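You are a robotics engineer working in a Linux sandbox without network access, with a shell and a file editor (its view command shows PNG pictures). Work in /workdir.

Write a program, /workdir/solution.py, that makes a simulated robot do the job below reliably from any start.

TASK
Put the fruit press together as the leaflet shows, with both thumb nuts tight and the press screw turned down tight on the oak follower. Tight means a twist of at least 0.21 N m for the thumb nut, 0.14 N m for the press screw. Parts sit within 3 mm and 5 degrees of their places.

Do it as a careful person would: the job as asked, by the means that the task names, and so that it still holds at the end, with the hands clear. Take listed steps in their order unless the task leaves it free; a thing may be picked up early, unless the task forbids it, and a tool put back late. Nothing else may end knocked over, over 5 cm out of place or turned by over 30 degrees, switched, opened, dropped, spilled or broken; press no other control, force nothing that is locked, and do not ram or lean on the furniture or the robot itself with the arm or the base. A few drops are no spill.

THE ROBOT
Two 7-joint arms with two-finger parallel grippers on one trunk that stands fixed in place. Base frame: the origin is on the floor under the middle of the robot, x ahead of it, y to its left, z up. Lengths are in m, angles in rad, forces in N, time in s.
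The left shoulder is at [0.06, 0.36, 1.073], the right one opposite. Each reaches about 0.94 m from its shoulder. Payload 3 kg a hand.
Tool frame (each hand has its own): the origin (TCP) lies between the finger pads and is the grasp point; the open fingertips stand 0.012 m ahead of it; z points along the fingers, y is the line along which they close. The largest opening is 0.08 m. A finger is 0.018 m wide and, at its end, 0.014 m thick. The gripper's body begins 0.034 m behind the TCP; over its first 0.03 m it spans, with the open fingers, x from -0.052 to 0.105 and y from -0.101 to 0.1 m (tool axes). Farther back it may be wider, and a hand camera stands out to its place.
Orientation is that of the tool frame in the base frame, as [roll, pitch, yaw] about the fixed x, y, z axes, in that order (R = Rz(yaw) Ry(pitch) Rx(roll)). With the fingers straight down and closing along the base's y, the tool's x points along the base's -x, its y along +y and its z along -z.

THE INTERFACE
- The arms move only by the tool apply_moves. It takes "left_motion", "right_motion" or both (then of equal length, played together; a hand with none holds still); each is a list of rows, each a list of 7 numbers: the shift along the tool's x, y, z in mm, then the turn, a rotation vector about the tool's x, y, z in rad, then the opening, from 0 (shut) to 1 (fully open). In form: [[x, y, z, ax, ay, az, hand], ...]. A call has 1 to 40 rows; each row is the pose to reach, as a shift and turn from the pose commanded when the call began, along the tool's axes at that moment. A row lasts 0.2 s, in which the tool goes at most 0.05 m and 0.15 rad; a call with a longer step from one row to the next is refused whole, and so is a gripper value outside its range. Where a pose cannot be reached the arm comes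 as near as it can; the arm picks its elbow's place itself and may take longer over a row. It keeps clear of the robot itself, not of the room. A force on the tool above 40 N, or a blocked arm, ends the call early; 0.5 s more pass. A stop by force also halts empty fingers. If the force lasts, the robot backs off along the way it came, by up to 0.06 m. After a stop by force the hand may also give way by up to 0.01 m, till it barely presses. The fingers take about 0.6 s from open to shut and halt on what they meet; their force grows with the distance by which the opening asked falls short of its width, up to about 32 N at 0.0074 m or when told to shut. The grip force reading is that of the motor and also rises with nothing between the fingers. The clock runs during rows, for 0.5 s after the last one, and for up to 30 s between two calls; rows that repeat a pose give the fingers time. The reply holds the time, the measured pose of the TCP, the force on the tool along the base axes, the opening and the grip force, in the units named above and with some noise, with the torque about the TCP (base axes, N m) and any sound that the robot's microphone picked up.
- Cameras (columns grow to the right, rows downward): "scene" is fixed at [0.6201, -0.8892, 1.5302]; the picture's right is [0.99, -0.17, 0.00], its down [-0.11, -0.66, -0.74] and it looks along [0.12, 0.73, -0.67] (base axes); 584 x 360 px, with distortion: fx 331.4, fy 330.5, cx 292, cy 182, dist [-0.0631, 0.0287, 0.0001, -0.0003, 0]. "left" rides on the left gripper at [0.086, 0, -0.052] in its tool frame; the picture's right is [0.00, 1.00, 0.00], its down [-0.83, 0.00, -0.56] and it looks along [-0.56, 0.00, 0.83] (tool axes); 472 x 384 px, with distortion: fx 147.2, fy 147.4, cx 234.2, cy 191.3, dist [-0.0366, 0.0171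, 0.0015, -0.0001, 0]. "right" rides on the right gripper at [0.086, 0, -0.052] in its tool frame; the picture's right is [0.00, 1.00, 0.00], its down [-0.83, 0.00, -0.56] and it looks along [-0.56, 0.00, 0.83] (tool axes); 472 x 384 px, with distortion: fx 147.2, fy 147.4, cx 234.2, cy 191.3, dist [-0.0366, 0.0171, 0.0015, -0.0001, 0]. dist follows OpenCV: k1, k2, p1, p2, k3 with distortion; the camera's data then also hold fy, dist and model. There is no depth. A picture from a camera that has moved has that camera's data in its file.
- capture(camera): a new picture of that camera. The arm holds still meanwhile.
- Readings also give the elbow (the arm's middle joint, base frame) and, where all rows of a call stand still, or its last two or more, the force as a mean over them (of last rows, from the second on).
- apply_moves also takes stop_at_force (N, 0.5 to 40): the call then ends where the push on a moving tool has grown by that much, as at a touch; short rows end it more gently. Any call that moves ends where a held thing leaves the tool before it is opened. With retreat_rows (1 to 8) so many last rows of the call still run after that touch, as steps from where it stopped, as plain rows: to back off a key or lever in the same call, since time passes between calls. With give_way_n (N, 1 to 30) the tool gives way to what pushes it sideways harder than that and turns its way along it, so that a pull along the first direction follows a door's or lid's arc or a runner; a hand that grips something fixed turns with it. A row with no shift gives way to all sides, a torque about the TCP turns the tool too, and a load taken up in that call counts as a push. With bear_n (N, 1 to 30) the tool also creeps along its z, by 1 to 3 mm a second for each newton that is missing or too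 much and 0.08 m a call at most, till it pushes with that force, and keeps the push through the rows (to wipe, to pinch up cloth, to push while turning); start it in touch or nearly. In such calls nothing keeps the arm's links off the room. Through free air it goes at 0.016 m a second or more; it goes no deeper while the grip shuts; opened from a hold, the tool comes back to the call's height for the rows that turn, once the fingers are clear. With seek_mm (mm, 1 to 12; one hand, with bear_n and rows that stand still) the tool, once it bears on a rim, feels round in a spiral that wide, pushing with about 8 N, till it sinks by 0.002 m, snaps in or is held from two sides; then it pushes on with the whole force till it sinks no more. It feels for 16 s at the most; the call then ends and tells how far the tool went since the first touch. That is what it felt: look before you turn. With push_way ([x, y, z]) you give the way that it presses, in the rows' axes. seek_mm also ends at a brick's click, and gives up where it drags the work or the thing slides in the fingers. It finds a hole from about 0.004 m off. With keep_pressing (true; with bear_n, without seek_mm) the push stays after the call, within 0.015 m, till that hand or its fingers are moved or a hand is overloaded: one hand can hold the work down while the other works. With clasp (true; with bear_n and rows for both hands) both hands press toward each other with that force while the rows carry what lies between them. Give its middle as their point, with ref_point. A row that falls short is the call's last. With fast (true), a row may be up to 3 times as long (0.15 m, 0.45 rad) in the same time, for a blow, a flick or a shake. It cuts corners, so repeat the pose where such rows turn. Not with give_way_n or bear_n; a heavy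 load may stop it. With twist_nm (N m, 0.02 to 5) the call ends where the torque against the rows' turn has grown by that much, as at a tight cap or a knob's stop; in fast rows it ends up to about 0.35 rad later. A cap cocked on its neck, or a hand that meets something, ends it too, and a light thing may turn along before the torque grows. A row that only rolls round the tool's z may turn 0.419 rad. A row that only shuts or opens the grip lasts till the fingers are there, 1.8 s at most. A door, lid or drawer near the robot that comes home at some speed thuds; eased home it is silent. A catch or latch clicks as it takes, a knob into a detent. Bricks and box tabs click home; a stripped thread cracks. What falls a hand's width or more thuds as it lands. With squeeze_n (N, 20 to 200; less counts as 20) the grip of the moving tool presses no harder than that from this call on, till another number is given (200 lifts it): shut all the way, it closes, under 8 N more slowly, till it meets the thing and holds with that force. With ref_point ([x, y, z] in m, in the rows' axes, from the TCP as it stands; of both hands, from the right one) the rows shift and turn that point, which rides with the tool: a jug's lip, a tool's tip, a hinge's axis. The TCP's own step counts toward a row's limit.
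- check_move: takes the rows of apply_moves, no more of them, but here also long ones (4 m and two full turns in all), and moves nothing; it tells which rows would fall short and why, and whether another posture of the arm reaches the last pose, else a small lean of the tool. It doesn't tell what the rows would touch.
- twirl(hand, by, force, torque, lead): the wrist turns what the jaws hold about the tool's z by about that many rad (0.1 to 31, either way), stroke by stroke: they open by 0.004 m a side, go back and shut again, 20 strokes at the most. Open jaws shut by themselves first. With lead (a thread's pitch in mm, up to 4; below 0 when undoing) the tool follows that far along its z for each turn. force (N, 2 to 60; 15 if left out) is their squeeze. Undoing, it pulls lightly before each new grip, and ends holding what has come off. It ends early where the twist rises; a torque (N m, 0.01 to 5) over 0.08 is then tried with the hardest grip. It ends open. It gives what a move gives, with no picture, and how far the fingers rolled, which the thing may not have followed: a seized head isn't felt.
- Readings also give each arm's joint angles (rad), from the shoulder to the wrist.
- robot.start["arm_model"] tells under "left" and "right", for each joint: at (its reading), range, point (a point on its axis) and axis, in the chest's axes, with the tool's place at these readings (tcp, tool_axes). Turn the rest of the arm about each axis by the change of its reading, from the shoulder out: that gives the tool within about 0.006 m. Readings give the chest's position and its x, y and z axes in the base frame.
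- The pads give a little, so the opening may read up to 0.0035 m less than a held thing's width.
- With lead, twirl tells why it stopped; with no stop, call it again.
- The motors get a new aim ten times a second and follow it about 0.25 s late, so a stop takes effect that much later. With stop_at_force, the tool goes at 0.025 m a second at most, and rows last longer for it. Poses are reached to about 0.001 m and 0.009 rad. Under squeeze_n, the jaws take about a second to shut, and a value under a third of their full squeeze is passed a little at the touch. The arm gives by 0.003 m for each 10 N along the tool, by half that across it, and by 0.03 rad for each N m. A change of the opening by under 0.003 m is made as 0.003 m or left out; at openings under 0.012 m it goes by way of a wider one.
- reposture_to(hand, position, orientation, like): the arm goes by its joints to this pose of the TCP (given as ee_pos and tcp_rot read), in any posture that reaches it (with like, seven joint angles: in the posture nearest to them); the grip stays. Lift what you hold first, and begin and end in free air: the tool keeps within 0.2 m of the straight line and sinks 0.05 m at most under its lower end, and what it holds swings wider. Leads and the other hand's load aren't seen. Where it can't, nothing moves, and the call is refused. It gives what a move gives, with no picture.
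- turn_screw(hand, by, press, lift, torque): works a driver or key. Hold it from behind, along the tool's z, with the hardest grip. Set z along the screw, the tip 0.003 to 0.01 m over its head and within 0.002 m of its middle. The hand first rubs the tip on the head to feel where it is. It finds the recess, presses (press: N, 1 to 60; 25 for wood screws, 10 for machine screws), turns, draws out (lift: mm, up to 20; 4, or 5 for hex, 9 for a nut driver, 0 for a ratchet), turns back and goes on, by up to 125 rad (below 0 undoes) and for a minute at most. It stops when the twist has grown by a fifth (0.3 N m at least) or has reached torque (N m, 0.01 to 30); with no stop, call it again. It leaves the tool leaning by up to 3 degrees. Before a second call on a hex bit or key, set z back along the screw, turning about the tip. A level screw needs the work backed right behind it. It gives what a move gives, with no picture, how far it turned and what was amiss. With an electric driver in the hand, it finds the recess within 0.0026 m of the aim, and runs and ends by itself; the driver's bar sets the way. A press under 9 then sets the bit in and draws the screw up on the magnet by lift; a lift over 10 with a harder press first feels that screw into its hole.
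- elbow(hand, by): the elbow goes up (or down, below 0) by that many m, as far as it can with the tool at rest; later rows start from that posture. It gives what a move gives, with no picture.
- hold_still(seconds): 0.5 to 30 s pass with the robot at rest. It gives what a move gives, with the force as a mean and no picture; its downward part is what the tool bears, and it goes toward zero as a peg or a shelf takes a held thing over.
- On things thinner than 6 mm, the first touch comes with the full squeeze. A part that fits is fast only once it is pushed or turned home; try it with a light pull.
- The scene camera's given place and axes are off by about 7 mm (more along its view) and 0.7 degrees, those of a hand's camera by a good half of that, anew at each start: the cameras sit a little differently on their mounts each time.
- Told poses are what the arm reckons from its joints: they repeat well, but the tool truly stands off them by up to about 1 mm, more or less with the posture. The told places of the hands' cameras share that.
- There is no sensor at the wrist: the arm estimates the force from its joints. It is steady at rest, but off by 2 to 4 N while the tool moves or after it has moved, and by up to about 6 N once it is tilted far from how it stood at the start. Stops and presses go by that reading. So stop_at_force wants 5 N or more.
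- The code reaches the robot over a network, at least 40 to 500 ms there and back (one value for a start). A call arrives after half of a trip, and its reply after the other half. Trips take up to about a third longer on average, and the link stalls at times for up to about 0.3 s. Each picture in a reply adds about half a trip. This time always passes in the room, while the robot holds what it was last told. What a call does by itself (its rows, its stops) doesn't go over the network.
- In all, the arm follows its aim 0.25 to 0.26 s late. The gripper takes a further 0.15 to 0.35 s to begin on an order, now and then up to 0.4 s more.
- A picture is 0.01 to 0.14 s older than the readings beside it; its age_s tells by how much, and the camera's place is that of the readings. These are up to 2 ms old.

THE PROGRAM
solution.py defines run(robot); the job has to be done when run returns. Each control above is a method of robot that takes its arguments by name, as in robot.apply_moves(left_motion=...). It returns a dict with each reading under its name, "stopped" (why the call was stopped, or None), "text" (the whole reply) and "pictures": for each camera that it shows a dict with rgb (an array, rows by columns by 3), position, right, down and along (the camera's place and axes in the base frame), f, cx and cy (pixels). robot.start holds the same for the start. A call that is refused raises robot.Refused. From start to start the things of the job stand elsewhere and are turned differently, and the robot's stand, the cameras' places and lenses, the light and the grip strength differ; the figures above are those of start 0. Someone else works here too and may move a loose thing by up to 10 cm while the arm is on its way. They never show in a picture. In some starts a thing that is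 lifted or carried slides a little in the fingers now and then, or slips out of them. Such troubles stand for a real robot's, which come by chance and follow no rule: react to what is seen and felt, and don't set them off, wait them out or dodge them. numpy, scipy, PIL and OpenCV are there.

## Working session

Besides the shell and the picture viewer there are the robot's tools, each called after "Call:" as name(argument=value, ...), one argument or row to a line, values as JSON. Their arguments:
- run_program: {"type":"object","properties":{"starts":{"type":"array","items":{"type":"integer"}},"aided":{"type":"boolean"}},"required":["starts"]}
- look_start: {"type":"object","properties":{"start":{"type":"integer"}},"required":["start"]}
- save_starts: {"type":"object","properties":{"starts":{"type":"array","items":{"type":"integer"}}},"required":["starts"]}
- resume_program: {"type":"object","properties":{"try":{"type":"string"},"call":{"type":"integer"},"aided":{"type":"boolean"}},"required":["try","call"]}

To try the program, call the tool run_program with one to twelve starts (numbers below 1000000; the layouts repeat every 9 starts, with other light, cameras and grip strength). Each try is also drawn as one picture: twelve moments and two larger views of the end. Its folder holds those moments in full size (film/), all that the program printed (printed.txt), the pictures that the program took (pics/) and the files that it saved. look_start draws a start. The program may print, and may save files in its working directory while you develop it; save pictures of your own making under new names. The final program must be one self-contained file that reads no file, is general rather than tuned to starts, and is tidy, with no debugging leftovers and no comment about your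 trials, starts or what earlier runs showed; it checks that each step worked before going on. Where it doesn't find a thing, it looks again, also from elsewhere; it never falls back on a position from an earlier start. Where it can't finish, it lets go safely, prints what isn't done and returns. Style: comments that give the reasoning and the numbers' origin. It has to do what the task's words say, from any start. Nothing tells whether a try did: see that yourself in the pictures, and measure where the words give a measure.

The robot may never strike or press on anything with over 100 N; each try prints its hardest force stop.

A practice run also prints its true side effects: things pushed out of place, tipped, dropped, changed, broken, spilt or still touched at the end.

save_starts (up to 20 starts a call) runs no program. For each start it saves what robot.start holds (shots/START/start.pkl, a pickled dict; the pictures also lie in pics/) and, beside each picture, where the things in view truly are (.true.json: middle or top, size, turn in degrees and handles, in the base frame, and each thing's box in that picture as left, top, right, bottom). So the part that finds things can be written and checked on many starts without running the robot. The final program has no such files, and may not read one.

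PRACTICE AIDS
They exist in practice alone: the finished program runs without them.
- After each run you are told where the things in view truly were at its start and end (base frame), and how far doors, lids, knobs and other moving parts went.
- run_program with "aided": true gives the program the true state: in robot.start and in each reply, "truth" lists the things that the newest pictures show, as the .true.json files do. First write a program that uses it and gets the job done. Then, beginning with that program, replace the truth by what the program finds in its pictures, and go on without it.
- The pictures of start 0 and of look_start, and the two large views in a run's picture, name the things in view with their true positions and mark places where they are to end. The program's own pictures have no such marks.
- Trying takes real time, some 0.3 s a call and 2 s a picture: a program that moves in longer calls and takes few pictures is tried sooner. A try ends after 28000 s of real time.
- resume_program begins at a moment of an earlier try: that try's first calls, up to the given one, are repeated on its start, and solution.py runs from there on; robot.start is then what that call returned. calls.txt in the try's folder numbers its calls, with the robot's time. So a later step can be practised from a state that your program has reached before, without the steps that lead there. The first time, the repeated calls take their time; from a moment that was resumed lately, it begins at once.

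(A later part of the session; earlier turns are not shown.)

```bash
cd /workdir; wc -l src/*; cat dev/build.sh; cat src/a_geometry.py src/b_parts.py
```

```text
   324 src/a_geometry.py
   193 src/b_parts.py
   351 src/c_vision.py
   193 src/d_arm.py
   374 src/e_bench.py
   585 src/f_job.py
  2020 total
#!/bin/bash
# build.sh final | build.sh dev [resume state file] [stop text]
cd /workdir; cat src/[a-z]_*.py > solution.py
if [ "$1" = dev ]; then cat dev/tail.py >> solution.py; echo "_RESUME, _STOP = '$2', '$3'" >> solution.py; [ -n "$4" ] && cat "$4" >> solution.py; fi
python3 -c "import solution" && wc -l solution.py
"""Puts the fruit press together with two arms and their hand cameras.

Every part has a small solid model. The models serve to find the parts in the pictures, to measure
how a part sits in the fingers, and to choose grips that reach and touch nothing else.
Lengths are in m, angles in rad, forces in N. A pose is a 4 x 4 matrix.
"""
from dataclasses import dataclass, replace
from functools import cached_property, partial
from itertools import chain, islice, product

import cv2
import numpy as np
from scipy.spatial import ConvexHull, cKDTree
from scipy.spatial.transform import Rotation
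from scipy.stats import siegelslopes

# ----------------------------------------------------------------------------------------------
# Poses and solids
# ----------------------------------------------------------------------------------------------

UP = np.array([0.0, 0.0, 1.0])
TURN = 2 * np.pi
SIDES = 24  # a 24-gon stays within 1 % of its circle
RED, OAK, WALNUT, BRASS, PALE, BLACK, GREY, HOLE, MIRROR = range(9)


def frame(place=(0, 0, 0), yaw=0.0, turn=None):
    """The pose at a place, turned about the upright by yaw or by a rotation vector."""
    pose = np.eye(4)
    pose[:3, :3] = Rotation.from_rotvec((0, 0, yaw) if turn is None else turn).as_matrix()
    pose[:3, 3] = place
    return pose


def inverse(pose):
    return np.linalg.inv(pose)


def carry(pose, points):
    return np.asarray(points) @ pose[:3, :3].T + pose[:3, 3]


def shifted(pose, shift):
    return frame(shift) @ pose


def heading(angle):
    angle = np.asarray(angle, float)
    return np.stack([np.cos(angle), np.sin(angle), 0 * angle], -1)


def bearing(vector):
    return np.arctan2(vector[1], vector[0])


def length(vectors):
    return np.linalg.norm(vectors, axis=-1)


def unit(vectors):
    return vectors / np.maximum(length(vectors), 1e-12)[..., None]


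def circle(radius, at=(0, 0), count=SIDES, phase=0.0):
    return radius * heading(phase + TURN * np.arange(count) / count) + [*at, 0]


def rectangle(size, at=(0, 0), yaw=0.0):
    corners = np.array([[1, 1, 0], [-1, 1, 0], [-1, -1, 0], [1, -1, 0]]) * [*size, 0] / 2
    return carry(frame([*at, 0], yaw), corners)


def along(start, end, spacing):
    """Evenly spaced points of a line, without its ends."""
    count = max(1, int(length(end - start) / spacing))
    return start + (np.arange(count)[:, None] + 0.5) / count * (end - start)


class Shape:
    """A solid made of upright prisms, with the edges and colours by which it is recognised."""

    EDGE_SPACING = 0.004  # about 4 pixels in a close view
    SKIN_SPACING = 0.008  # as thick as the thinnest obstacle, a tie rod

    def __init__(self, bevel=0.0):
        self.bevel = bevel  # the radius to which its outer edges are rounded
        self.hulls = np.zeros((0, SIDES + 2, 4))  # per prism its planes: inside, n . p + d < 0
        self.balls = np.zeros((0, 4))  # per prism a sphere round it
        self.corners = np.zeros((0, 3))
        self.skin = np.zeros((0, 3))  # points all over its surface
        self.coat = np.zeros((0, 4))  # their normals and colours
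        self.edges = np.zeros((0, 16))  # point, tangent, the two faces' normals and widths, darkness, bevel
        self.barrels = []  # round sides, whose outline depends on the viewer
        self.spots = np.zeros((0, 4))  # point, colour

    def block(self, outline, low, high, colour=MIRROR):
        """A convex prism that blocks the view and the hand, but whose edges are not looked for."""
        ahead = np.roll(outline, -1, 0)
        normals = np.cross(unit(ahead - outline), UP)
        planes = np.vstack([np.c_[normals, -(normals * outline).sum(1)], [0, 0, -1, low], [0, 0, 1, -high]])
        self.hulls = np.concatenate([self.hulls, [np.resize(planes, (SIDES + 2, 4))]])
        middle = outline.mean(0)
        radius = np.hypot(length(outline - middle).max(), (high - low) / 2)
        self.balls = np.vstack([self.balls, [*middle[:2], (low + high) / 2, radius]])
        self.corners = np.vstack([self.corners, outline + low * UP, outline + high * UP])
        sides = [np.vstack([a, along(a, b, self.SKIN_SPACING)]) for a, b in zip(outline, ahead)]
        rim, outward = np.vstack(sides), np.repeat(normals, [len(side) for side in sides], 0)
        rings = int(length(rim - middle).min() / self.SKIN_SPACING) + 1
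        lid = np.vstack([middle + (rim - middle) * k / rings for k in range(rings)])
        levels = np.linspace(low, high, int((high - low) / self.SKIN_SPACING) + 2)
        skin = np.vstack([rim + z * UP for z in levels] + [lid + low * UP, lid + high * UP])
        _, kept = np.unique(np.round(skin / (0.6 * self.SKIN_SPACING)), axis=0, return_index=True)
        facing = np.vstack([outward] * len(levels) + [0 * lid - UP, 0 * lid + UP])
        self.skin = np.vstack([self.skin, skin[kept]])
        self.coat = np.vstack([self.coat, np.c_[facing[kept], np.full(len(kept), colour)]])
        return self

    def ring_block(self, inner, outer, low, high, colour):
        count = 16
        inside, outside = circle(inner, count=count), circle(outer, count=count)
        for k in range(count):
            self.block(np.array([inside[k - 1], outside[k - 1], outside[k], inside[k]]), low, high, colour)
        return self

    def add_edge(self, points, tangent, first, second, widths, dark=False):
        rows = np.zeros((len(points), 16))
        rows[:, :3], rows[:, 3:6], rows[:, 6:9], rows[:, 9:12] = points, tangent, first, second
        rows[:, 12:] = *widths, dark, 0 if dark else self.bevel
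        self.edges = np.vstack([self.edges, rows])

    def add_spots(self, points, colour):
        if colour != MIRROR:
            self.spots = np.vstack([self.spots, np.c_[points, np.full(len(points), colour)]])

    def rim(self, radius, z, at=(0, 0), facing=1, side=1, widths=(1, 1), dark=False):
        """A round edge between a level face (facing up or down) and a wall (side: out or in)."""
        normals = circle(1, count=int(np.clip(TURN * radius / self.EDGE_SPACING, 16 - 10 * dark, 64)))
        self.add_edge(radius * normals + [*at, z], np.cross(UP, normals), facing * UP, side * normals, widths, dark)
        return self

    def border(self, outline, z, facing=1, side=1, widths=(1, 1), dark=False):
        for start, end in zip(outline, np.roll(outline, -1, 0)):
            tangent = unit(end - start)
            spacing = np.clip(self.EDGE_SPACING, *(length(end - start) / np.array([24, 6.1])))
            self.add_edge(along(start, end, spacing) + z * UP, tangent, facing * UP,
                          side * np.cross(tangent, UP), widths, dark)
        return self

    def prism(self, outline, low, high, colour):
        self.block(outline, low, high, colour)
        sides = np.roll(outline, -1, 0) - outline
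        normals, widths = np.cross(unit(sides), UP), length(sides)
        for z, facing in (low, -1), (high, 1):
            self.border(outline, z, facing, widths=(widths.min(), high - low))
            inset = 0.8 * outline + 0.2 * outline.mean(0) + z * UP
            self.add_spots(np.vstack([along(a, b, 0.03) for a, b in zip(inset, np.roll(inset, -1, 0))]), colour)
        for k, corner in enumerate(outline):
            self.add_edge(along(corner + low * UP, corner + high * UP, 2 * self.EDGE_SPACING), UP,
                          normals[k - 1], normals[k], (widths[k - 1], widths[k]))
            middle = corner + sides[k] / 2
            self.add_spots(along(middle + low * UP, middle + high * UP, 0.03), colour)
        return self

    def drum(self, radius, low, high, colour, at=(0, 0), bore=0.0, ends=None):
        """A cylinder, whose ends may have another colour. Its bore is only a dark mark."""
        self.block(circle(radius, at), low, high, colour).barrels.append((*at, low, high, radius))
        for z, facing in (low, -1), (high, 1):
            self.rim(radius, z, at, facing, widths=(radius - bore, high - low))
            self.add_spots(circle(0.6 * radius + 0.4 * bore, at, 6) + z * UP, colour if ends is None else ends)
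            if bore:
                self.hole(bore, z, at, facing)
        for point in circle(radius, at, 6):
            self.add_spots(along(point + low * UP, point + high * UP, 0.03), colour)
        return self

    def hole(self, radius, z, at=(0, 0), facing=1):
        self.add_spots([[*at, z]], HOLE)
        return self.rim(radius, z, at, facing, side=-1, dark=True)

    def slot(self, outline, z):
        self.add_spots([outline.mean(0) + z * UP], HOLE)
        return self.border(outline, z, side=-1, dark=True)

    def join(self, other, pose):
        """Adds another shape that stands upright on this one."""
        pose = frame(pose[:3, 3], bearing(pose[:3, 0]))
        self.hulls = np.concatenate([self.hulls, other.hulls @ inverse(pose)])
        self.balls = np.vstack([self.balls, np.c_[carry(pose, other.balls[:, :3]), other.balls[:, 3]]])
        self.corners = np.vstack([self.corners, carry(pose, other.corners)])
        self.skin = np.vstack([self.skin, carry(pose, other.skin)])
        self.coat = np.vstack([self.coat, np.c_[other.coat[:, :3] @ pose[:3, :3].T, other.coat[:, 3]]])
        self.spots = np.vstack([self.spots, np.c_[carry(pose, other.spots[:, :3]), other.spots[:, 3]]])
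        ways = (other.edges[:, 3:12].reshape(-1, 3) @ pose[:3, :3].T).reshape(-1, 9)
        self.edges = np.vstack([self.edges, np.c_[carry(pose, other.edges[:, :3]), ways, other.edges[:, 12:]]])
        for x, y, low, high, radius in other.barrels:
            x, y, z = carry(pose, (x, y, 0))
            self.barrels.append((x, y, z + low, z + high, radius))
        return self

    @cached_property
    def rests(self):
        """The ways that may point down when the shape lies on a level top: its centre is then over a face."""
        planes, centre = ConvexHull(self.corners).equations, self.skin.mean(0)
        feet = centre - planes[:, :3] * (planes @ [*centre, 1])[:, None]
        return np.unique(planes[(feet @ planes[:, :3].T + planes[:, 3]).max(1) < 1e-6, :3].round(5), axis=0)

    def outline(self, eye, focal):
        """The edges that face an eye: points, tangents and, at holes, the way to the dark side."""
        points, tangents, first, second = np.split(self.edges[:, :12], 4, axis=1)
        sight = unit(eye - points)
        facing = np.c_[(first * sight).sum(1), (second * sight).sum(1)]
        pixels = facing * self.edges[:, 12:14] * (focal / length(eye - points))[:, None]
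        # A crease within 3 pixels of the next edge cannot be told from it.
        kept = (facing.max(1) > 0) & ((facing.min(1) <= 0) | (pixels.min(1) > 3))
        # A rounded edge shows at the middle of its rounding, or where the line of sight grazes it.
        outward, grazed = first + second, np.cross(tangents, sight)
        grazed *= np.sign((grazed * outward).sum(1))[:, None]
        shown = unit(np.where(facing.min(1)[:, None] > 0, outward, grazed))
        points = points + self.edges[:, 15:] * (shown - outward / (1 + (first * second).sum(1))[:, None])
        rows = [np.c_[points, tangents, second * self.edges[:, 14:15]][kept]]
        for x, y, low, high, radius in self.barrels:
            toward = eye[:2] - (x, y)
            if length(toward) > 1.5 * radius:
                for normal in heading(bearing(toward) + np.arccos(radius / length(toward)) * np.array([1, -1])):
                    foot = radius * normal + (x, y, 0)
                    line = along(foot + low * UP, foot + high * UP, self.EDGE_SPACING)
                    rows.append(np.c_[line, np.tile([*UP, 0, 0, 0], (len(line), 1))])
        return np.vstack(rows)

    def hides(self, points, eye, margin):
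        """Which points the shape, grown by a margin, hides from the eye."""
        sight = eye - points
        offsets = self.balls[None, :, :3] - points[:, None]
        nearest = np.clip(np.einsum('pbk,pk->pb', offsets, sight) / (sight ** 2).sum(1)[:, None], 0, 1)
        rays, prisms = np.nonzero(length(offsets - nearest[..., None] * sight[:, None]) < self.balls[:, 3] + 0.002)
        planes = self.hulls[prisms]
        outside = np.einsum('nsk,nk->ns', planes[..., :3], points[rays]) + planes[..., 3] - margin
        rate = np.einsum('nsk,nk->ns', planes[..., :3], sight[rays])
        crossing = -outside / np.where(rate == 0, 1e-12, rate)
        enters = np.where(rate < 0, crossing, 0).max(1, initial=0)
        leaves = np.where(rate >= 0, crossing, 1).min(1, initial=1)
        return np.isin(np.arange(len(points)), rays[enters < leaves])

    def gap(self, points, enough):
        """The least distance of some points from the shape; distances above 'enough' are not told."""
        near = ((points[:, None] - self.balls[None, :, :3]) ** 2).sum(-1) < (self.balls[:, 3] + enough) ** 2
        for prism in np.flatnonzero(near.any(0)):
            planes = self.hulls[prism]
            enough = min(enough, (points[near[:, prism]] @ planes[:, :3].T + planes[:, 3]).max(1).min())
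        return enough


class Thing:
    """A shape at a pose, with the things that ride on it."""

    def __init__(self, name, shape, pose):
        self.name, self.shape, self.pose = name, shape, pose
        self.riders = []
        self.original = self  # a thing that is tried at other poses must not hide itself

    @property
    def place(self):
        return self.pose[:3, 3]

    @property
    def skin(self):
        return carry(self.pose, self.shape.skin)

    @property
    def middle(self):
        return carry(self.pose, (self.shape.skin.min(0) + self.shape.skin.max(0)) / 2)

    @property
    def tilt(self):
        return np.arccos(np.clip(self.pose[2, 2], -1, 1))

    def overturned(self):
        return self.at(self.pose @ frame(self.shape.skin[:, 2].max() * UP, turn=(TURN / 2, 0, 0)))

    def resting(self, down, floor):
        """The thing, tipped about its middle till one of its own ways points down, and set on a floor."""
        tip = Rotation.align_vectors([-UP], [self.pose[:3, :3] @ down])[0].as_rotvec()
        pose = frame(self.middle, turn=tip) @ shifted(self.pose, -self.middle)
        return self.at(shifted(pose, (floor - carry(pose, self.shape.corners)[:, 2].min()) * UP))

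    def at(self, pose):
        twin = Thing(self.name, self.shape, pose)
        twin.original = self.original
        return twin

    def move_to(self, pose):
        for rider in self.riders:
            rider.move_to(pose @ inverse(self.pose) @ rider.pose)
        self.pose = pose

    def laden(self):
        """The thing and its riders as one solid."""
        shape = Shape()
        for member in [self, *self.riders]:
            shape.join(member.shape, inverse(self.pose) @ member.pose)
        whole = self.at(self.pose)
        whole.shape = shape
        return whole


class Relief:
    """How high some things reach over each spot of a floor, with a margin round them."""

    CELL, CORNER, CELLS = 0.004, np.array([0.2, -1.2]), np.array([300, 600])

    def __init__(self, floor, things, margin=0.0):
        tops = np.full(self.CELLS, floor, np.float32)
        for thing in things:
            np.maximum.at(tops, self.cells(thing.skin), thing.skin[:, 2])
        brush = cv2.getStructuringElement(cv2.MORPH_ELLIPSE, (2 * round(margin / self.CELL) + 1,) * 2)
        self.tops = cv2.dilate(cv2.morphologyEx(tops, cv2.MORPH_CLOSE, np.ones((5, 5))), brush)

    def cells(self, points):
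        cells = np.clip(((points[..., :2] - self.CORNER) / self.CELL).astype(int), 0, self.CELLS - 1)
        return cells[..., 0], cells[..., 1]

    def clearance(self, points):
        """How far a set of points, or each of several sets, could sink before it touches."""
        return (points[..., 2] - self.tops[self.cells(points)]).min(-1)


# ----------------------------------------------------------------------------------------------
# The parts. Sizes were measured on the parts; z = 0 is the face on which a part stands.
# ----------------------------------------------------------------------------------------------

STAVES = 11
STAVE_SIZE, STAVE_HEIGHT = (0.012, 0.032), 0.105
SOCKET_RADIUS, SOCKET_TOP, WELL_FLOOR, WELL_RADIUS = 0.066, 0.0484, 0.030, 0.056
ROD_SPAN, POST_TOP, ROD_TOP = 0.125, 0.100, 0.2055
DISC_HEIGHT, HOOP_HEIGHT, FOLLOWER_HEIGHT, SLEEVE_HEIGHT = 0.017, 0.021, 0.118, 0.072
BAR_WIDTH, BAR_HEIGHT, BOSS_TOP, NUT_HEIGHT, SCREW_HEIGHT = 0.034, 0.018, 0.026, 0.016, 0.1
RACK_SLOTS = [(x, y) for x in (-0.052, 0, 0.052) for y in (-0.031, 0.031)]
RACK_FLOOR, RACK_TOP, STAND_TOP = 0.008, 0.0262, 0.012
STAND_PEGS, STAND_SCREW = (-0.052, -0.008), 0.04
BAR_HOLES = circle(ROD_SPAN, count=2)


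def base_shape():
    """The axis of the basket is z, and x points away from the spout, at the first socket."""
    shape = Shape().ring_block(WELL_RADIUS, 0.079, 0.02, SOCKET_TOP, RED).ring_block(0.099, 0.1028, 0.02, 0.0508, RED)
    shape.block(circle(0.1), 0.02, WELL_FLOOR, RED).rim(0.1028, 0.0508)
    shape.add_spots(np.vstack([circle(0.03, count=4), circle(0.09, count=12)]) + WELL_FLOOR * UP, RED)
    for angle in TURN * np.arange(STAVES) / STAVES:
        shape.slot(rectangle(STAVE_SIZE, SOCKET_RADIUS * heading(angle)[:2], angle), SOCKET_TOP)
    shape.block(rectangle((0.04, 0.024), (-0.113, 0)), 0.027, 0.04, RED)
    shape.add_spots([[-0.112, 0, 0.032], [-0.125, 0, 0.032]], RED)
    for y in -ROD_SPAN, ROD_SPAN:
        shape.join(Shape(bevel=0.0015).prism(rectangle((0.1685, 0.0265)), 0, 0.013, RED), frame((0, 1.006 * y, 0)))
        shape.block(rectangle((0.03, 0.0456), (0, 0.974 * y)), 0, 0.027, RED)
        shape.drum(0.0112, 0.027, POST_TOP, RED, (0, y))
        shape.block(circle(0.004, (0, y)), POST_TOP, ROD_TOP).barrels.append((0, y, POST_TOP, ROD_TOP, 0.0038))
        shape.rim(0.0036, ROD_TOP, (0, y), widths=(0, 1))
    return shape


def disc_shape():
    shape = Shape().drum(0.0547, 0, 0.003, MIRROR, ends=PALE).drum(0.0105, 0.003, DISC_HEIGHT, MIRROR)
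    shape.add_spots(circle(0.05, count=12) + 0.003 * UP, PALE)
    return shape


def hoop_shape():
    """A wall that goes round the staves, and on top a flange that rests on them."""
    shape = Shape().ring_block(0.0745, 0.0785, 0, 0.018, BLACK).ring_block(0.0613, 0.078, 0.018, HOOP_HEIGHT, BLACK)
    shape.rim(0.0785, 0, facing=-1).rim(0.078, HOOP_HEIGHT, widths=(0.016, HOOP_HEIGHT))
    shape.rim(0.0745, 0, facing=-1, side=-1, widths=(0.004, 0.018)).rim(0.0613, 0.018, facing=-1, side=-1, widths=(0, 0))
    shape.rim(0.0613, HOOP_HEIGHT, side=-1).barrels.append((0, 0, 0, HOOP_HEIGHT, 0.0782))
    shape.add_spots(circle(0.069, count=12) + HOOP_HEIGHT * UP, BLACK)
    return shape


def bar_shape():
    shape = Shape().prism(rectangle((0.2855, BAR_WIDTH)), 0, BAR_HEIGHT, RED)
    shape.drum(0.015, BAR_HEIGHT, BOSS_TOP, BRASS, bore=0.0072)
    for x in -ROD_SPAN, ROD_SPAN:
        shape.hole(0.0045, BAR_HEIGHT, (x, 0))
        shape.add_spots([[x * share, 0, BAR_HEIGHT] for share in (0.3, 0.55)], RED)
    return shape


def bar_edges_shape():
    """Only the long edges of the bar's top, closely sampled: they pass 0.05 m under the camera of the hand that holds it."""
    shape = Shape()
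    for side in circle(1, count=2, phase=TURN / 4):
        ends = BAR_HOLES + BAR_WIDTH / 2 * side + BAR_HEIGHT * UP
        shape.add_edge(along(*ends, 0.002), (1, 0, 0), UP, side, (1, 1))
    return shape


def screw_shape():
    """The knob is a hexagon with cut corners; two of its flats face along y."""
    knob = np.vstack([carry(frame(yaw=TURN * (k + 0.5) / 6), [[0.025, -0.01, 0], [0.025, 0.01, 0]]) for k in range(6)])
    return Shape().drum(0.006, 0, 0.085, MIRROR).prism(knob, 0.085, 0.098, BLACK)


def rack_shape():
    shape = Shape().prism(rectangle((0.1475, 0.119)), 0, RACK_TOP, WALNUT)
    for slot in RACK_SLOTS:
        shape.slot(rectangle((0.014, 0.034), slot), RACK_TOP)
    return shape


def stand_shape():
    shape = Shape().prism(rectangle((0.14, 0.07)), 0, STAND_TOP, WALNUT)
    return shape.drum(0.02, STAND_TOP, 0.038, WALNUT, (STAND_SCREW, 0))


BASE, DISC, HOOP, BAR = base_shape(), disc_shape(), hoop_shape(), bar_shape()
BAR_EDGES, SCREW, RACK, STAND = bar_edges_shape(), screw_shape(), rack_shape(), stand_shape()
STAVE = Shape(bevel=0.0024).prism(rectangle(STAVE_SIZE), 0, STAVE_HEIGHT, OAK)
FOLLOWER = Shape().drum(0.058, 0, 0.015, OAK).drum(0.0148, 0.015, FOLLOWER_HEIGHT, OAK, ends=PALE)
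SLEEVE = Shape().drum(0.011, 0, SLEEVE_HEIGHT, MIRROR, bore=0.0043)
NUT = Shape().drum(0.009, 0, 0.0055, BRASS).drum(0.0147, 0.0055, NUT_HEIGHT, BRASS, bore=0.004)


def finger_shape(opening):
    """Both fingers in the tool frame, for an opening in m; they widen toward the palm."""
    shape = Shape()
    for side in -1, 1:
        shape.block(rectangle((0.018, 0.014), (0, side * (opening / 2 + 0.007))), -0.012, 0.012)
        shape.block(rectangle((0.02, 0.017), (0, side * (opening / 2 + 0.013))), -0.024, -0.012)
        shape.block(rectangle((0.02, 0.016), (0, side * (opening / 2 + 0.019))), -0.034, -0.024)
    return shape


def body_shape():
    """The gripper's body, the block on its back, the camera on its arm, and the wrist, in the tool frame."""
    shape = Shape().block(rectangle((0.046, 0.204)), -0.05, -0.034).block(rectangle((0.06, 0.204)), -0.115, -0.05)
    shape.block(rectangle((0.025, 0.036), (-0.0405, 0)), -0.087, -0.045)
    shape.block(rectangle((0.036, 0.03), (0.09, 0)), -0.088, -0.049)
    shape.block(rectangle((0.05, 0.03), (0.05, 0)), -0.11, -0.08)
    return shape.block(circle(0.047), -0.29, -0.1).block(rectangle((0.05, 0.18)), -0.155, -0.11)


BODY = body_shape()
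# The forearm's end, round the axis of the sixth joint; it bulges toward the robot's middle.
KNUCKLES = {side: Shape().block(circle(0.052), *ends).block(rectangle((0.1, 0.088), (0, -0.044)), -0.052, 0.052)
            for side, ends in (('left', (-0.13, 0.055)), ('right', (-0.055, 0.13)))}
FINGERS_DOWN = np.diag([-1.0, 1, -1, 1])
PADS = frame(0.006 * UP)  # the middle of what the pads grip with, in the tool frame
ANY_YAW = tuple(TURN * np.arange(24) / 24)


@dataclass(frozen=True)
class Kind:
    """How a kind of part is taken and put in."""

    shape: Shape
    width: float  # between the pads
    opening: float  # of the fingers on their way to it and from it
    floor: float  # height of the fingertips on the part
    yaws: tuple  # of the hand on the part
    seats: list  # its places on the base
    tops: list  # spots at which the fingers can press it home
    entry: float  # height over its seat at which it first meets the other parts
    mouth: float  # the same for the narrow way in
    guided: float  # the same for where it can be let go
    last: float = 0.0  # the same for where its thread begins, or the fingers come down on the staves
    offsets: tuple = (0.0,)  # of the grip from the part's axis
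    lead: float = 0.0  # of its thread, in mm
    torque: float = 0.0  # in N m, at which the task calls it tight
    reversible: bool = False  # whether it is the same either way up
    stands: bool = True  # whether it can be stood on the bench
    pinches: tuple = ()  # more ways to take it when it has fallen: floor, width and yaws


def grip_at(floor, yaw, lean, offset):
    """The tool's pose on a part, with the fingertips' lowest corner at the height of floor.

    The pads' middle, 6 mm behind their ends, lies on the part's axis or by offset beside it.
    """
    height = floor + 0.006 * abs(np.cos(lean)) + 0.009 * abs(np.sin(lean))
    return frame(yaw=yaw) @ frame((0, offset, height), turn=(0, -lean, 0)) @ FINGERS_DOWN @ inverse(PADS)


def on_rods(height):
    return [frame((0, y, height)) for y in (ROD_SPAN, -ROD_SPAN)]


# The parts stack: staves and disc stand at the floor's level, the bar lies on the sleeves.
STAVE_TOP, BAR_LEVEL = WELL_FLOOR + STAVE_HEIGHT, POST_TOP + SLEEVE_HEIGHT
FOLLOWER_LEVEL = WELL_FLOOR + DISC_HEIGHT + 0.0005
SOCKETS = [frame(SOCKET_RADIUS * heading(angle) + WELL_FLOOR * UP, angle) for angle in TURN * np.arange(STAVES) / STAVES]
# In the order of the leaflet's steps.
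KINDS = {
    'drain disc': Kind(DISC, 0.021, 0.04, 0.0045, ANY_YAW, [frame(WELL_FLOOR * UP)], [DISC_HEIGHT * UP],
                       entry=0.0185, mouth=0.0185, guided=0.008),
    'stave': Kind(STAVE, 0.012, 0.024, 0.084, (TURN / 4, -TURN / 4), SOCKETS, [STAVE_HEIGHT * UP],
                  entry=STAVE_HEIGHT, mouth=0.0185, guided=0.012, reversible=True,
                  pinches=tuple((z, width, (yaw, yaw + TURN / 2)) for z in (0.004, 0.024, 0.043, 0.062, 0.082)
                                for width, yaw in zip(STAVE_SIZE, (TURN / 4, 0)))),
    'hoop': Kind(HOOP, 0.017, 0.034, 0.011, ANY_YAW, [frame((STAVE_TOP - 0.018) * UP)],
                 circle(0.069, count=3, phase=TURN / 4) + HOOP_HEIGHT * UP,
                 entry=0.018, mouth=0.018, guided=0.0155, last=0.008, offsets=(0.069, -0.069)),
    'follower': Kind(FOLLOWER, 0.03, 0.05, 0.094, ANY_YAW, [frame(FOLLOWER_LEVEL * UP)], [FOLLOWER_HEIGHT * UP],
                     entry=0.091, mouth=0.091, guided=0.03, pinches=((0.07, 0.03, ANY_YAW),)),
    'sleeve': Kind(SLEEVE, 0.022, 0.036, 0.056, ANY_YAW, on_rods(POST_TOP), [],
                   entry=0.1055, mouth=0.1055, guided=0.07, last=0.013, reversible=True,
                   pinches=tuple((z, 0.022, ANY_YAW) for z in (0, 0.012, 0.027, 0.042))),
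    'crossbar': Kind(BAR, BAR_WIDTH, 0.05, 0.002, (0, TURN / 2), [frame(BAR_LEVEL * UP, TURN / 4)],
                     [(x, 0, BAR_HEIGHT) for x in (0.09, -0.09)], entry=0.034, mouth=0.014, guided=0.012),
    'thumb nut': Kind(NUT, 0.029, 0.045, 0.003, ANY_YAW, on_rods(BAR_LEVEL + BAR_HEIGHT), [NUT_HEIGHT * UP],
                      entry=0.0157, mouth=0.0157, guided=0.0105, last=0.006, lead=1.25, torque=0.21),
    'press screw': Kind(SCREW, 0.0505, 0.068, 0.08, ANY_YAW[::2], [frame((FOLLOWER_LEVEL + FOLLOWER_HEIGHT) * UP)],
                        [SCREW_HEIGHT * UP], entry=0.033, mouth=0.033, guided=0.022, last=0.016, lead=3, torque=0.14,
                        stands=False, pinches=((0.06, 0.012, ANY_YAW[::2]),)),
}


def righted(part):
    """The same part, told the right way up if both its ends are alike."""
    return part.overturned() if KINDS[part.name].reversible and part.tilt > TURN / 4 else part
```

```bash
cd /workdir; cat src/c_vision.py
```

```text
# ----------------------------------------------------------------------------------------------
# Seeing
# ----------------------------------------------------------------------------------------------

# Colours as log(R / G), log(G / B) and log brightness, less those of the bench: middles and half widths.
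COLOURS = {RED: ((1.15, 0.07, -0.5), (0.7, 0.25, 2)), OAK: ((0.29, 0.38, 0), (0.15, 0.19, 1)),
           WALNUT: ((0.17, 0.19, -0.4), (0.11, 0.13, 0.9)), BRASS: ((0.27, 0.85, -0.2), (0.2, 0.48, 1.2)),
           PALE: ((0.05, 0.06, 0.45), (0.12, 0.12, 0.48)), BLACK: ((0.04, 0.02, -0.9), (0.13, 0.13, 0.62)),
           GREY: ((0, 0, -0.1), (0.09, 0.09, 0.6))}
FOUND = 0.3  # a part that is there scores 0.4 to 0.8, anything else under 0.2 as a rule
STILL_THERE = 0.18  # where a part is expected, less proof will do


class Eye:
    """A hand camera: how it truly sits on its mount, and what the bench's grey looks like to it."""

    def __init__(self):
        self.correction = np.eye(4)
        self.grey = None


class View:
    """One picture, freed of distortion, with its edge and colour maps."""

    def __init__(self, picture, eye, hand):
        self.eye, self.hand = eye, hand
        self.told = frame(picture['position'])
        self.told[:3, :3] = Rotation.from_matrix(np.c_[picture['right'], picture['down'], picture['along']]).as_matrix()
        self.focal = np.array([picture['f'], picture.get('fy', picture['f'])])
        self.centre = np.array([picture['cx'], picture['cy']])
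        lens = np.array([[self.focal[0], 0, self.centre[0]], [0, self.focal[1], self.centre[1]], [0, 0, 1]])
        self.size = np.array(picture['rgb'].shape[1::-1])
        maps = cv2.initUndistortRectifyMap(lens, np.array(picture.get('dist', [0.0] * 5), float), None, lens,
                                           tuple(int(n) for n in self.size), cv2.CV_32FC1)
        image = cv2.remap(picture['rgb'].astype(np.float32), *maps, cv2.INTER_CUBIC, borderMode=cv2.BORDER_REPLICATE)
        # Lower down the picture shows only the gripper's body.
        self.size[1] = self.centre[1] + 0.75 * self.focal[1]
        self.image = image[:self.size[1]].clip(0, 255)
        self.slope_u, self.slope_v = (cv2.Scharr(self.image, -1, *way) / 32 for way in ((1, 0), (0, 1)))
        self.ways, self.colours = self.edge_map(), self.colour_maps()

    def edge_map(self):
        """The way of each edge as a doubled angle; the strength levels off above the grain's.

        Colour counts double, since wood and bench differ more in colour than in brightness.
        """
        level = self.image.mean(2, keepdims=True)
        image = level + 2 * cv2.GaussianBlur(self.image - level, (0, 0), 0.7)
        u, v = (cv2.Scharr(image, -1, *way) / 32 for way in ((1, 0), (0, 1)))
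        uu, vv, uv = (u * u).mean(2), (v * v).mean(2), (u * v).mean(2)
        return np.dstack([uu - vv, 2 * uv]) / (uu + vv + 1 + 4 * np.percentile(uu + vv, 25))[..., None]

    def colour_maps(self):
        light = np.log(cv2.GaussianBlur(self.image, (0, 0), 0.7) + 6)
        level = light.mean(2)
        tint = np.dstack([light[..., :2] - light[..., 1:], level])
        if self.eye.grey is None:
            # The bench is the commonest grey in a first view from above.
            greys = tint[:int(0.8 * len(tint))].reshape(-1, 3)
            self.eye.grey = np.median(greys[np.abs(greys[:, :2]).max(1) < 0.25], 0)
        maps = [1 / (1 + (((tint - self.eye.grey - middle) / width) ** 2).sum(2) ** 2)
                for middle, width in COLOURS.values()]
        maps.append(np.clip((cv2.GaussianBlur(level, (0, 0), 4) - level) / 0.2, 0, 1))
        return [m.astype(np.float32) for m in maps]

    @property
    def pose(self):
        return self.told @ self.eye.correction

    def pixels(self, points):
        """Where points in the camera's axes show, and whether they are in the picture."""
        depth = np.maximum(points[..., 2:], 1e-3)
        pixels = points[..., :2] / depth * self.focal + self.centre
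        return pixels, (depth[..., 0] > 0.01) & ((pixels > 6) & (pixels < self.size - 7)).all(-1)

    @staticmethod
    def across(points, tangents):
        """Unit normals, in the picture, of edges given in the camera's axes."""
        way = unit(tangents[..., :2] * points[..., 2:] - points[..., :2] * tangents[..., 2:])
        return np.stack([-way[..., 1], way[..., 0]], -1)

    def visible(self, thing, others):
        """The edges and colour spots of a thing that nothing known hides, in the thing's own axes."""
        eye = (inverse(thing.pose) @ self.pose)[:3, 3]
        edges, spots = thing.shape.outline(eye, self.focal[0]), thing.shape.spots
        points = np.vstack([edges[:, :3], spots[:, :3]])
        seen = self.pixels(carry(inverse(self.pose) @ thing.pose, points))[1]
        seen[seen] = ~thing.shape.hides(points[seen], eye, -0.001)
        for other in [self.hand, *others]:
            if other.original is not thing.original:
                into = inverse(other.pose)
                seen[seen] = ~other.shape.hides(carry(into @ thing.pose, points[seen]), (into @ self.pose)[:3, 3], 0.001)
        return edges[seen[:len(edges)]], spots[seen[len(edges):]]

    def evidence(self, edges, spots, poses):
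        """For many poses of a thing: the sums of edge and of colour agreement, and their counts."""
        into = (inverse(self.pose) @ poses).astype(np.float32)
        turn, shift = into[:, :3, :3].transpose(0, 2, 1), into[:, None, :3, 3]
        sums = np.zeros((4, len(poses)))
        if len(edges):
            points = edges[:, :3].astype(np.float32) @ turn + shift
            pixels, inside = self.pixels(points)
            u, v = np.moveaxis(self.across(points, edges[:, 3:6].astype(np.float32) @ turn), -1, 0)
            ways = lookup(self.ways, pixels)
            sums[0] = ((ways[..., 0] * (u * u - v * v) + ways[..., 1] * 2 * u * v) * inside).sum(1)
            sums[1] = inside.sum(1)
        for colour in np.unique(spots[:, 3]):
            pixels, inside = self.pixels(spots[spots[:, 3] == colour, :3].astype(np.float32) @ turn + shift)
            sums[2] += (lookup(self.colours[int(colour)], pixels) * inside).sum(1)
            sums[3] += inside.sum(1)
        return sums

    def find_edges(self, edges, pose, reach):
        """Looks across each edge for the picture's own: the pixels found, their normals and weights."""
        into = inverse(self.pose) @ pose
        points = carry(into, edges[:, :3])
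        pixels, _ = self.pixels(points)
        normals = self.across(points, edges[:, 3:6] @ into[:3, :3].T)
        dark = np.sign(((self.pixels(points + 1e-4 * edges[:, 6:] @ into[:3, :3].T)[0] - pixels) * normals).sum(1))
        steps = np.arange(-reach - 0.25, reach + 0.3, 0.25)
        line = pixels[:, None] + steps[:, None] * normals[:, None]
        slope = (lookup(self.slope_u, line, cv2.INTER_CUBIC) * normals[:, :1, None]
                 + lookup(self.slope_v, line, cv2.INTER_CUBIC) * normals[:, 1:, None])
        strength = np.where(dark[:, None] == 0, length(slope), -dark[:, None] * slope.sum(2) / np.sqrt(3))
        before, middle, after = strength[:, :-2], strength[:, 1:-1], strength[:, 2:]
        merit = np.where((middle >= before) & (middle > after), middle, 0) * np.exp(-(steps[1:-1] / reach) ** 2)
        best = np.arange(len(edges)), merit.argmax(1)
        bend = np.minimum(before[best] - 2 * middle[best] + after[best], -1e-6)
        offsets = steps[1:-1][best[1]] + 0.125 * np.clip((before[best] - after[best]) / bend, -1, 1)
        # Slopes under 4 grey levels a pixel are grain; from 16 on an edge counts in full.
        weights = np.where(merit[best] > 0, np.clip((middle[best] - 4) / 12, 0, 1), 0)
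        return pixels + offsets[:, None] * normals, normals, weights


def lookup(image, pixels, how=cv2.INTER_LINEAR):
    return cv2.remap(image, np.clip(pixels, -9, 9999).astype(np.float32), None, how)


def scores(views, samples, poses):
    """How well the pictures bear out each pose, from 0 to 1: edge agreement, scaled by that of colour."""
    result = []
    for chunk in np.array_split(poses, len(poses) // 2000 + 1):
        edge, edge_count, colour, colour_count = sum(view.evidence(*sample, chunk) for view, sample in zip(views, samples))
        # The added counts keep a few lucky points from passing for a whole part.
        result.append(edge / (edge_count + 5) * (0.3 + 0.7 * (colour + 0.5) / (colour_count + 1)))
    return np.concatenate(result)


def score(views, thing, others):
    return scores(views, [view.visible(thing, others) for view in views], thing.pose[None])[0]


def share_in_sight(views, thing, others):
    """How much of a thing's outline the pictures can show."""
    facing = sum(len(thing.shape.outline((inverse(thing.pose) @ view.pose)[:3, 3], view.focal[0])) for view in views)
    return sum(len(view.visible(thing, others)[0]) for view in views) / facing


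def fit(views, thing, others, spread, pivot=None, eye_spread=(0,) * 6, reaches=(3, 2, 1.5, 1.5)):
    """Moves a thing till its edges lie on those of the pictures, and returns its pose.

    spread: how far it may plausibly shift and turn, in the axes of pivot; 0 holds that freedom.
    eye_spread: the same for the camera on its mount, which is then corrected along with it.
    """
    pivot = frame(thing.place) if pivot is None else pivot
    spread = np.r_[spread, eye_spread]
    eye, start = views[0].eye, views[0].eye.correction
    change, pose = np.zeros(12), thing.pose
    for reach in reaches:
        samples = [view.visible(thing.at(pose), others)[0] for view in views]
        found = [(view, edges[:, :3], *view.find_edges(edges, pose, reach))
                 for view, edges in zip(views, samples) if len(edges)]
        for _ in range(4):
            # Gauss-Newton steps in units of the spread; an edge is taken to be good to a pixel.
            normal, pull = np.eye(12), -change / np.maximum(spread, 1e-9)
            for view, points, pixels, normals, weights in found:
                into = inverse(view.pose)
                points = carry(into @ pose, points)
                misses = ((view.pixels(points)[0] - pixels) * normals).sum(1)
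                slope = normals * view.focal / points[:, 2:]
                slope = np.c_[slope, -(slope * points[:, :2]).sum(1) / points[:, 2]]
                axes, origin = (into @ pivot)[:3, :3], carry(into @ pivot, change[:3])
                rates = np.c_[slope @ axes, np.cross(points - origin, slope) @ axes, -slope, -np.cross(points, slope)] * spread
                weights = weights / (1 + (misses / (0.3 * reach)) ** 2)
                normal += rates.T @ (rates * weights[:, None])
                pull -= rates.T @ (misses * weights)
            change += np.linalg.solve(normal, pull) * spread
            pose = pivot @ frame(change[:3], turn=change[3:6]) @ inverse(pivot) @ thing.pose
            eye.correction = start @ frame(change[6:9], turn=change[9:])
    return pose


def moved(pose, pivot, changes):
    """A pose after each of many changes: three shifts and three turns in the axes of pivot."""
    moves = np.tile(np.eye(4), (len(changes), 1, 1))
    moves[:, :3, :3], moves[:, :3, 3] = Rotation.from_rotvec(changes[:, 3:]).as_matrix(), changes[:, :3]
    return pivot @ moves @ (inverse(pivot) @ pose)


def variants(pose, pivot, *ranges):
    return moved(pose, pivot, np.stack(np.meshgrid(*ranges, indexing='ij'), -1).reshape(-1, 6))


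def span(half, step):
    count = int(round(half / step))
    return step * np.arange(-count, count + 1)


def match(views, thing, others, shift, turn, step=0.002):
    """The best pose of a thing on its support within a shift and a turn of where it is, and its score."""
    middle = thing.skin.mean(0)
    size = length((thing.skin - middle)[:, :2]).max()
    poses = variants(thing.pose, frame(middle), span(shift, step), span(shift, step), [0], [0], [0],
                     span(turn, 1.5 * step / size))
    marks = scores(views, [view.visible(thing, others) for view in views], poses)
    return poses[marks.argmax()], marks.max()


def settle(views, thing, others, shift, turn):
    """Like match, but to a fraction of a pixel."""
    pose, _ = match(views, thing, others, shift, turn)
    pose = fit(views, thing.at(pose), others, (0.003, 0.003, 0, 0, 0, 0.2 * turn))
    return pose, score(views, thing.at(pose), others)


def search(views, thing, others, middle, half, turn):
    """Looks for a thing all over a piece of the bench; returns its best pose and the score.

    turn: how far, either way, it may be turned from how it stands now.
    Its colours, on a coarse grid, pick the places at which its edges are then tried.
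    """
    step, size = 0.008, length(thing.shape.skin - thing.shape.skin.mean(0)).max()
    yaw_step = min(0.3, 2 * step / size)
    start = shifted(thing.pose, (middle - thing.skin.mean(0)) * (1, 1, 0))
    poses = variants(start, frame(middle), span(half[0], step), span(half[1], step), [0], [0], [0], span(turn, yaw_step))
    # Each of its colours has to show, so their shares are multiplied. Bare steel has only its holes to go by.
    spots = thing.shape.spots[~thing.shape.hides(thing.shape.spots[:, :3], thing.pose[2, :3], -0.0005)]
    marks = np.ones(len(poses))
    for colour in set(spots[:, 3]) - {HOLE} or {HOLE}:
        sample = np.random.default_rng(0).permutation(spots[spots[:, 3] == colour])[:20]
        for chunk in np.array_split(np.arange(len(poses)), len(poses) // 20000 + 1):
            *_, agreement, count = sum(view.evidence([], sample, poses[chunk]) for view in views)
            marks[chunk] *= 0.1 + agreement / (count + 0.3 * len(sample))
    anchors = carry(inverse(start), middle + circle(0.5 * size * (turn > 0), count=2))
    ends = anchors @ poses[:, :3, :3].transpose(0, 2, 1) + poses[:, None, :3, 3]
    taken = cKDTree(np.vstack([other.skin[:, :2] for other in others] + [np.zeros(2)]))
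    room = 0.3 * np.ptp(thing.shape.skin, axis=0)[:2].min()
    marks[taken.query(ends.mean(1)[:, :2], distance_upper_bound=room)[0] < room] = 0
    found = []
    for _ in range(20):
        best = marks.argmax()
        found.append(match(views, thing.at(poses[best]), others, 1.6 * step, yaw_step * (turn > 0), 0.003))
        marks[length(ends - ends[best]).max(1) < 2.6 * step] = 0
    found.sort(key=lambda hit: -hit[1] * (taken.query(thing.at(hit[0]).middle[:2])[0] > room))
    return max((settle(views, thing.at(pose), others, 0.006, 0.1 * (turn > 0)) for pose, _ in found[:4]), key=lambda hit: hit[1])


class Clues:
    """Where a picture shows a shape's colours although nothing known explains them."""

    def __init__(self, view, shape, others, on_bench):
        self.view = view
        chosen = np.random.default_rng(0).permutation(len(shape.skin))[:80]
        self.points, self.coat = shape.skin[chosen].astype(np.float32), shape.coat[chosen].astype(np.float32)
        # The known things are painted from the back to the front, with their depth and colour.
        points = carry(inverse(view.pose), np.vstack([other.skin for other in others]))
        colours = np.concatenate([other.shape.coat[:, 3] for other in others])
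        pixels, inside = view.pixels(points)
        known = np.full((*view.image.shape[:2], 2), -1, np.float32)
        for k in sorted(np.flatnonzero(inside), key=lambda k: -points[k, 2]):
            radius = 0.6 * Shape.SKIN_SPACING * view.focal[0] / points[k, 2]
            cv2.circle(known, np.round(pixels[k]).astype(int), round(radius), (points[k, 2], colours[k]), -1)
        self.depth = np.where(known[..., 0] < 0, np.inf, known[..., 0]).astype(np.float32)
        beyond = (known[..., 0] < 0) & ~on_bench
        self.maps = {}
        for colour in set(self.coat[:, 3].astype(int)):
            # Steel that faces up mirrors the pale ceiling, but only in a streak.
            surprise = view.colours[PALE] - 0.25 if colour == MIRROR else view.colours[colour] - 0.4
            self.maps[colour] = np.where(beyond | (known[..., 1] == colour), np.minimum(surprise, 0.03), surprise)

    def likeness(self, poses):
        """For many poses of the shape: the sum of the clues over what would show of it."""
        into = (inverse(self.view.pose) @ poses).astype(np.float32)
        turn = into[:, :3, :3].transpose(0, 2, 1)
        points = self.points @ turn + into[:, None, :3, 3]
        pixels, inside = self.view.pixels(points)
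        shown = np.maximum(0, -np.einsum('npk,npk->np', self.coat[:, :3] @ turn, unit(points)))
        shown *= inside & (points[..., 2] < lookup(self.depth, pixels, cv2.INTER_NEAREST) + 0.012)
        shown *= np.where(self.coat[:, 3] == MIRROR, np.maximum(0, poses[:, 2, :3] @ self.coat[:, :3].T), 1)
        return sum((lookup(image, pixels) * shown) @ (self.coat[:, 3] == colour) for colour, image in self.maps.items())


def climb(thing, rate, shift, scales):
    """Shifts and turns a thing at random, by ever less, and keeps what rates best; returns it and its rating."""
    dice, size = np.random.default_rng(0), np.ptp(thing.shape.skin, axis=0) / 2
    # About each axis it is turned so far that its surface moves as much as by the shift.
    spread = shift / np.r_[1, 1, 1, np.hypot(np.roll(size, 1), np.roll(size, 2))]
    for scale in scales:
        pivot = shifted(thing.pose, thing.middle - thing.place)
        poses = moved(thing.pose, pivot, dice.normal(size=(500, 6)) * spread * np.linspace(0, scale, 500)[:, None])
        marks = rate(poses)
        thing = thing.at(poses[marks.argmax()])
    return thing, marks.max()


def sharpen(views, thing, others):
    """Brings a thing that is right to a few mm onto the pictures' edges, in all six freedoms."""
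    for shift in 0.005, 0.003:
        samples = [view.visible(thing, others) for view in views]
        thing, _ = climb(thing, partial(scores, views, samples), shift, (1, 0.7, 0.5))
    return thing.at(fit(views, thing, others, (0.002, 0.002, 0.002, 0.1, 0.1, 0.1), frame(thing.middle), reaches=(2, 1.5)))


def rock(views, thing, others):
    """A thing that has caught on its way into a berth, as high and as askew as the pictures show it."""
    poses = variants(thing.pose, thing.pose, [0], [0], np.arange(0, 0.035, 0.003), span(0.3, 0.025), span(0.3, 0.025), [0])
    return thing.at(poses[scores(views, [view.visible(thing, others) for view in views], poses).argmax()])


def lay_out(views, thing, others, floor):
    """A thing in every way in which it can rest on a floor about where it is, each at its best fit."""
    rests, skin = thing.shape.rests, thing.shape.skin
    depths = ((thing.shape.corners - skin.mean(0) * UP) @ rests.T).max(0)
    for down in rests[np.unique(np.c_[rests[:, 2], 100 * depths].round(1), axis=0, return_index=True)[1]]:
        laid = thing.resting(down, floor)
        for pose in variants(laid.pose, frame(laid.middle), [0], [0], [0], [0], [0], ANY_YAW[::2]):
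            yield thing.at(settle(views, thing.at(pose), others, 0.008, TURN / 24)[0])


def guess(clues, thing, relief, middle, half):
    """Likely poses of a thing that may stand, lie or lean anywhere near a place, the likeliest first."""
    dice, count, found = np.random.default_rng(0), 20000, []
    centre = carry(inverse(thing.pose), thing.middle)

    def rate(poses):
        return np.concatenate([sum(clue.likeness(chunk) for clue in clues) for chunk in np.array_split(poses, len(poses) // 2000 + 1)])

    for tilts in np.zeros(count), dice.normal(TURN / 4, 0.3, count), np.arccos(dice.uniform(-1, 1, count)):
        poses = np.tile(np.eye(4), (count, 1, 1))
        poses[:, :3, :3] = Rotation.from_euler('ZYZ', np.insert(dice.uniform(0, TURN, (count, 2)), 1, tilts, 1)).as_matrix()
        places = middle + dice.uniform(-half, half, (count, 3))
        poses[:, :3, 3] = places - poses[:, :3, :3] @ centre
        poses[:, 2, 3] -= relief.clearance(clues[0].points @ poses[:, :3, :3].transpose(0, 2, 1) + poses[:, None, :3, 3])
        marks = rate(poses)
        for _ in range(6):
            best = marks.argmax()
            found.append(climb(thing.at(poses[best]), rate, 0.01, (1, 1, 0.7, 0.5, 0.3)))
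            marks[length((places - places[best])[:, :2]) < half / 8] = -np.inf
    return [thing for thing, _ in sorted(found, key=lambda hit: -hit[1])]
```

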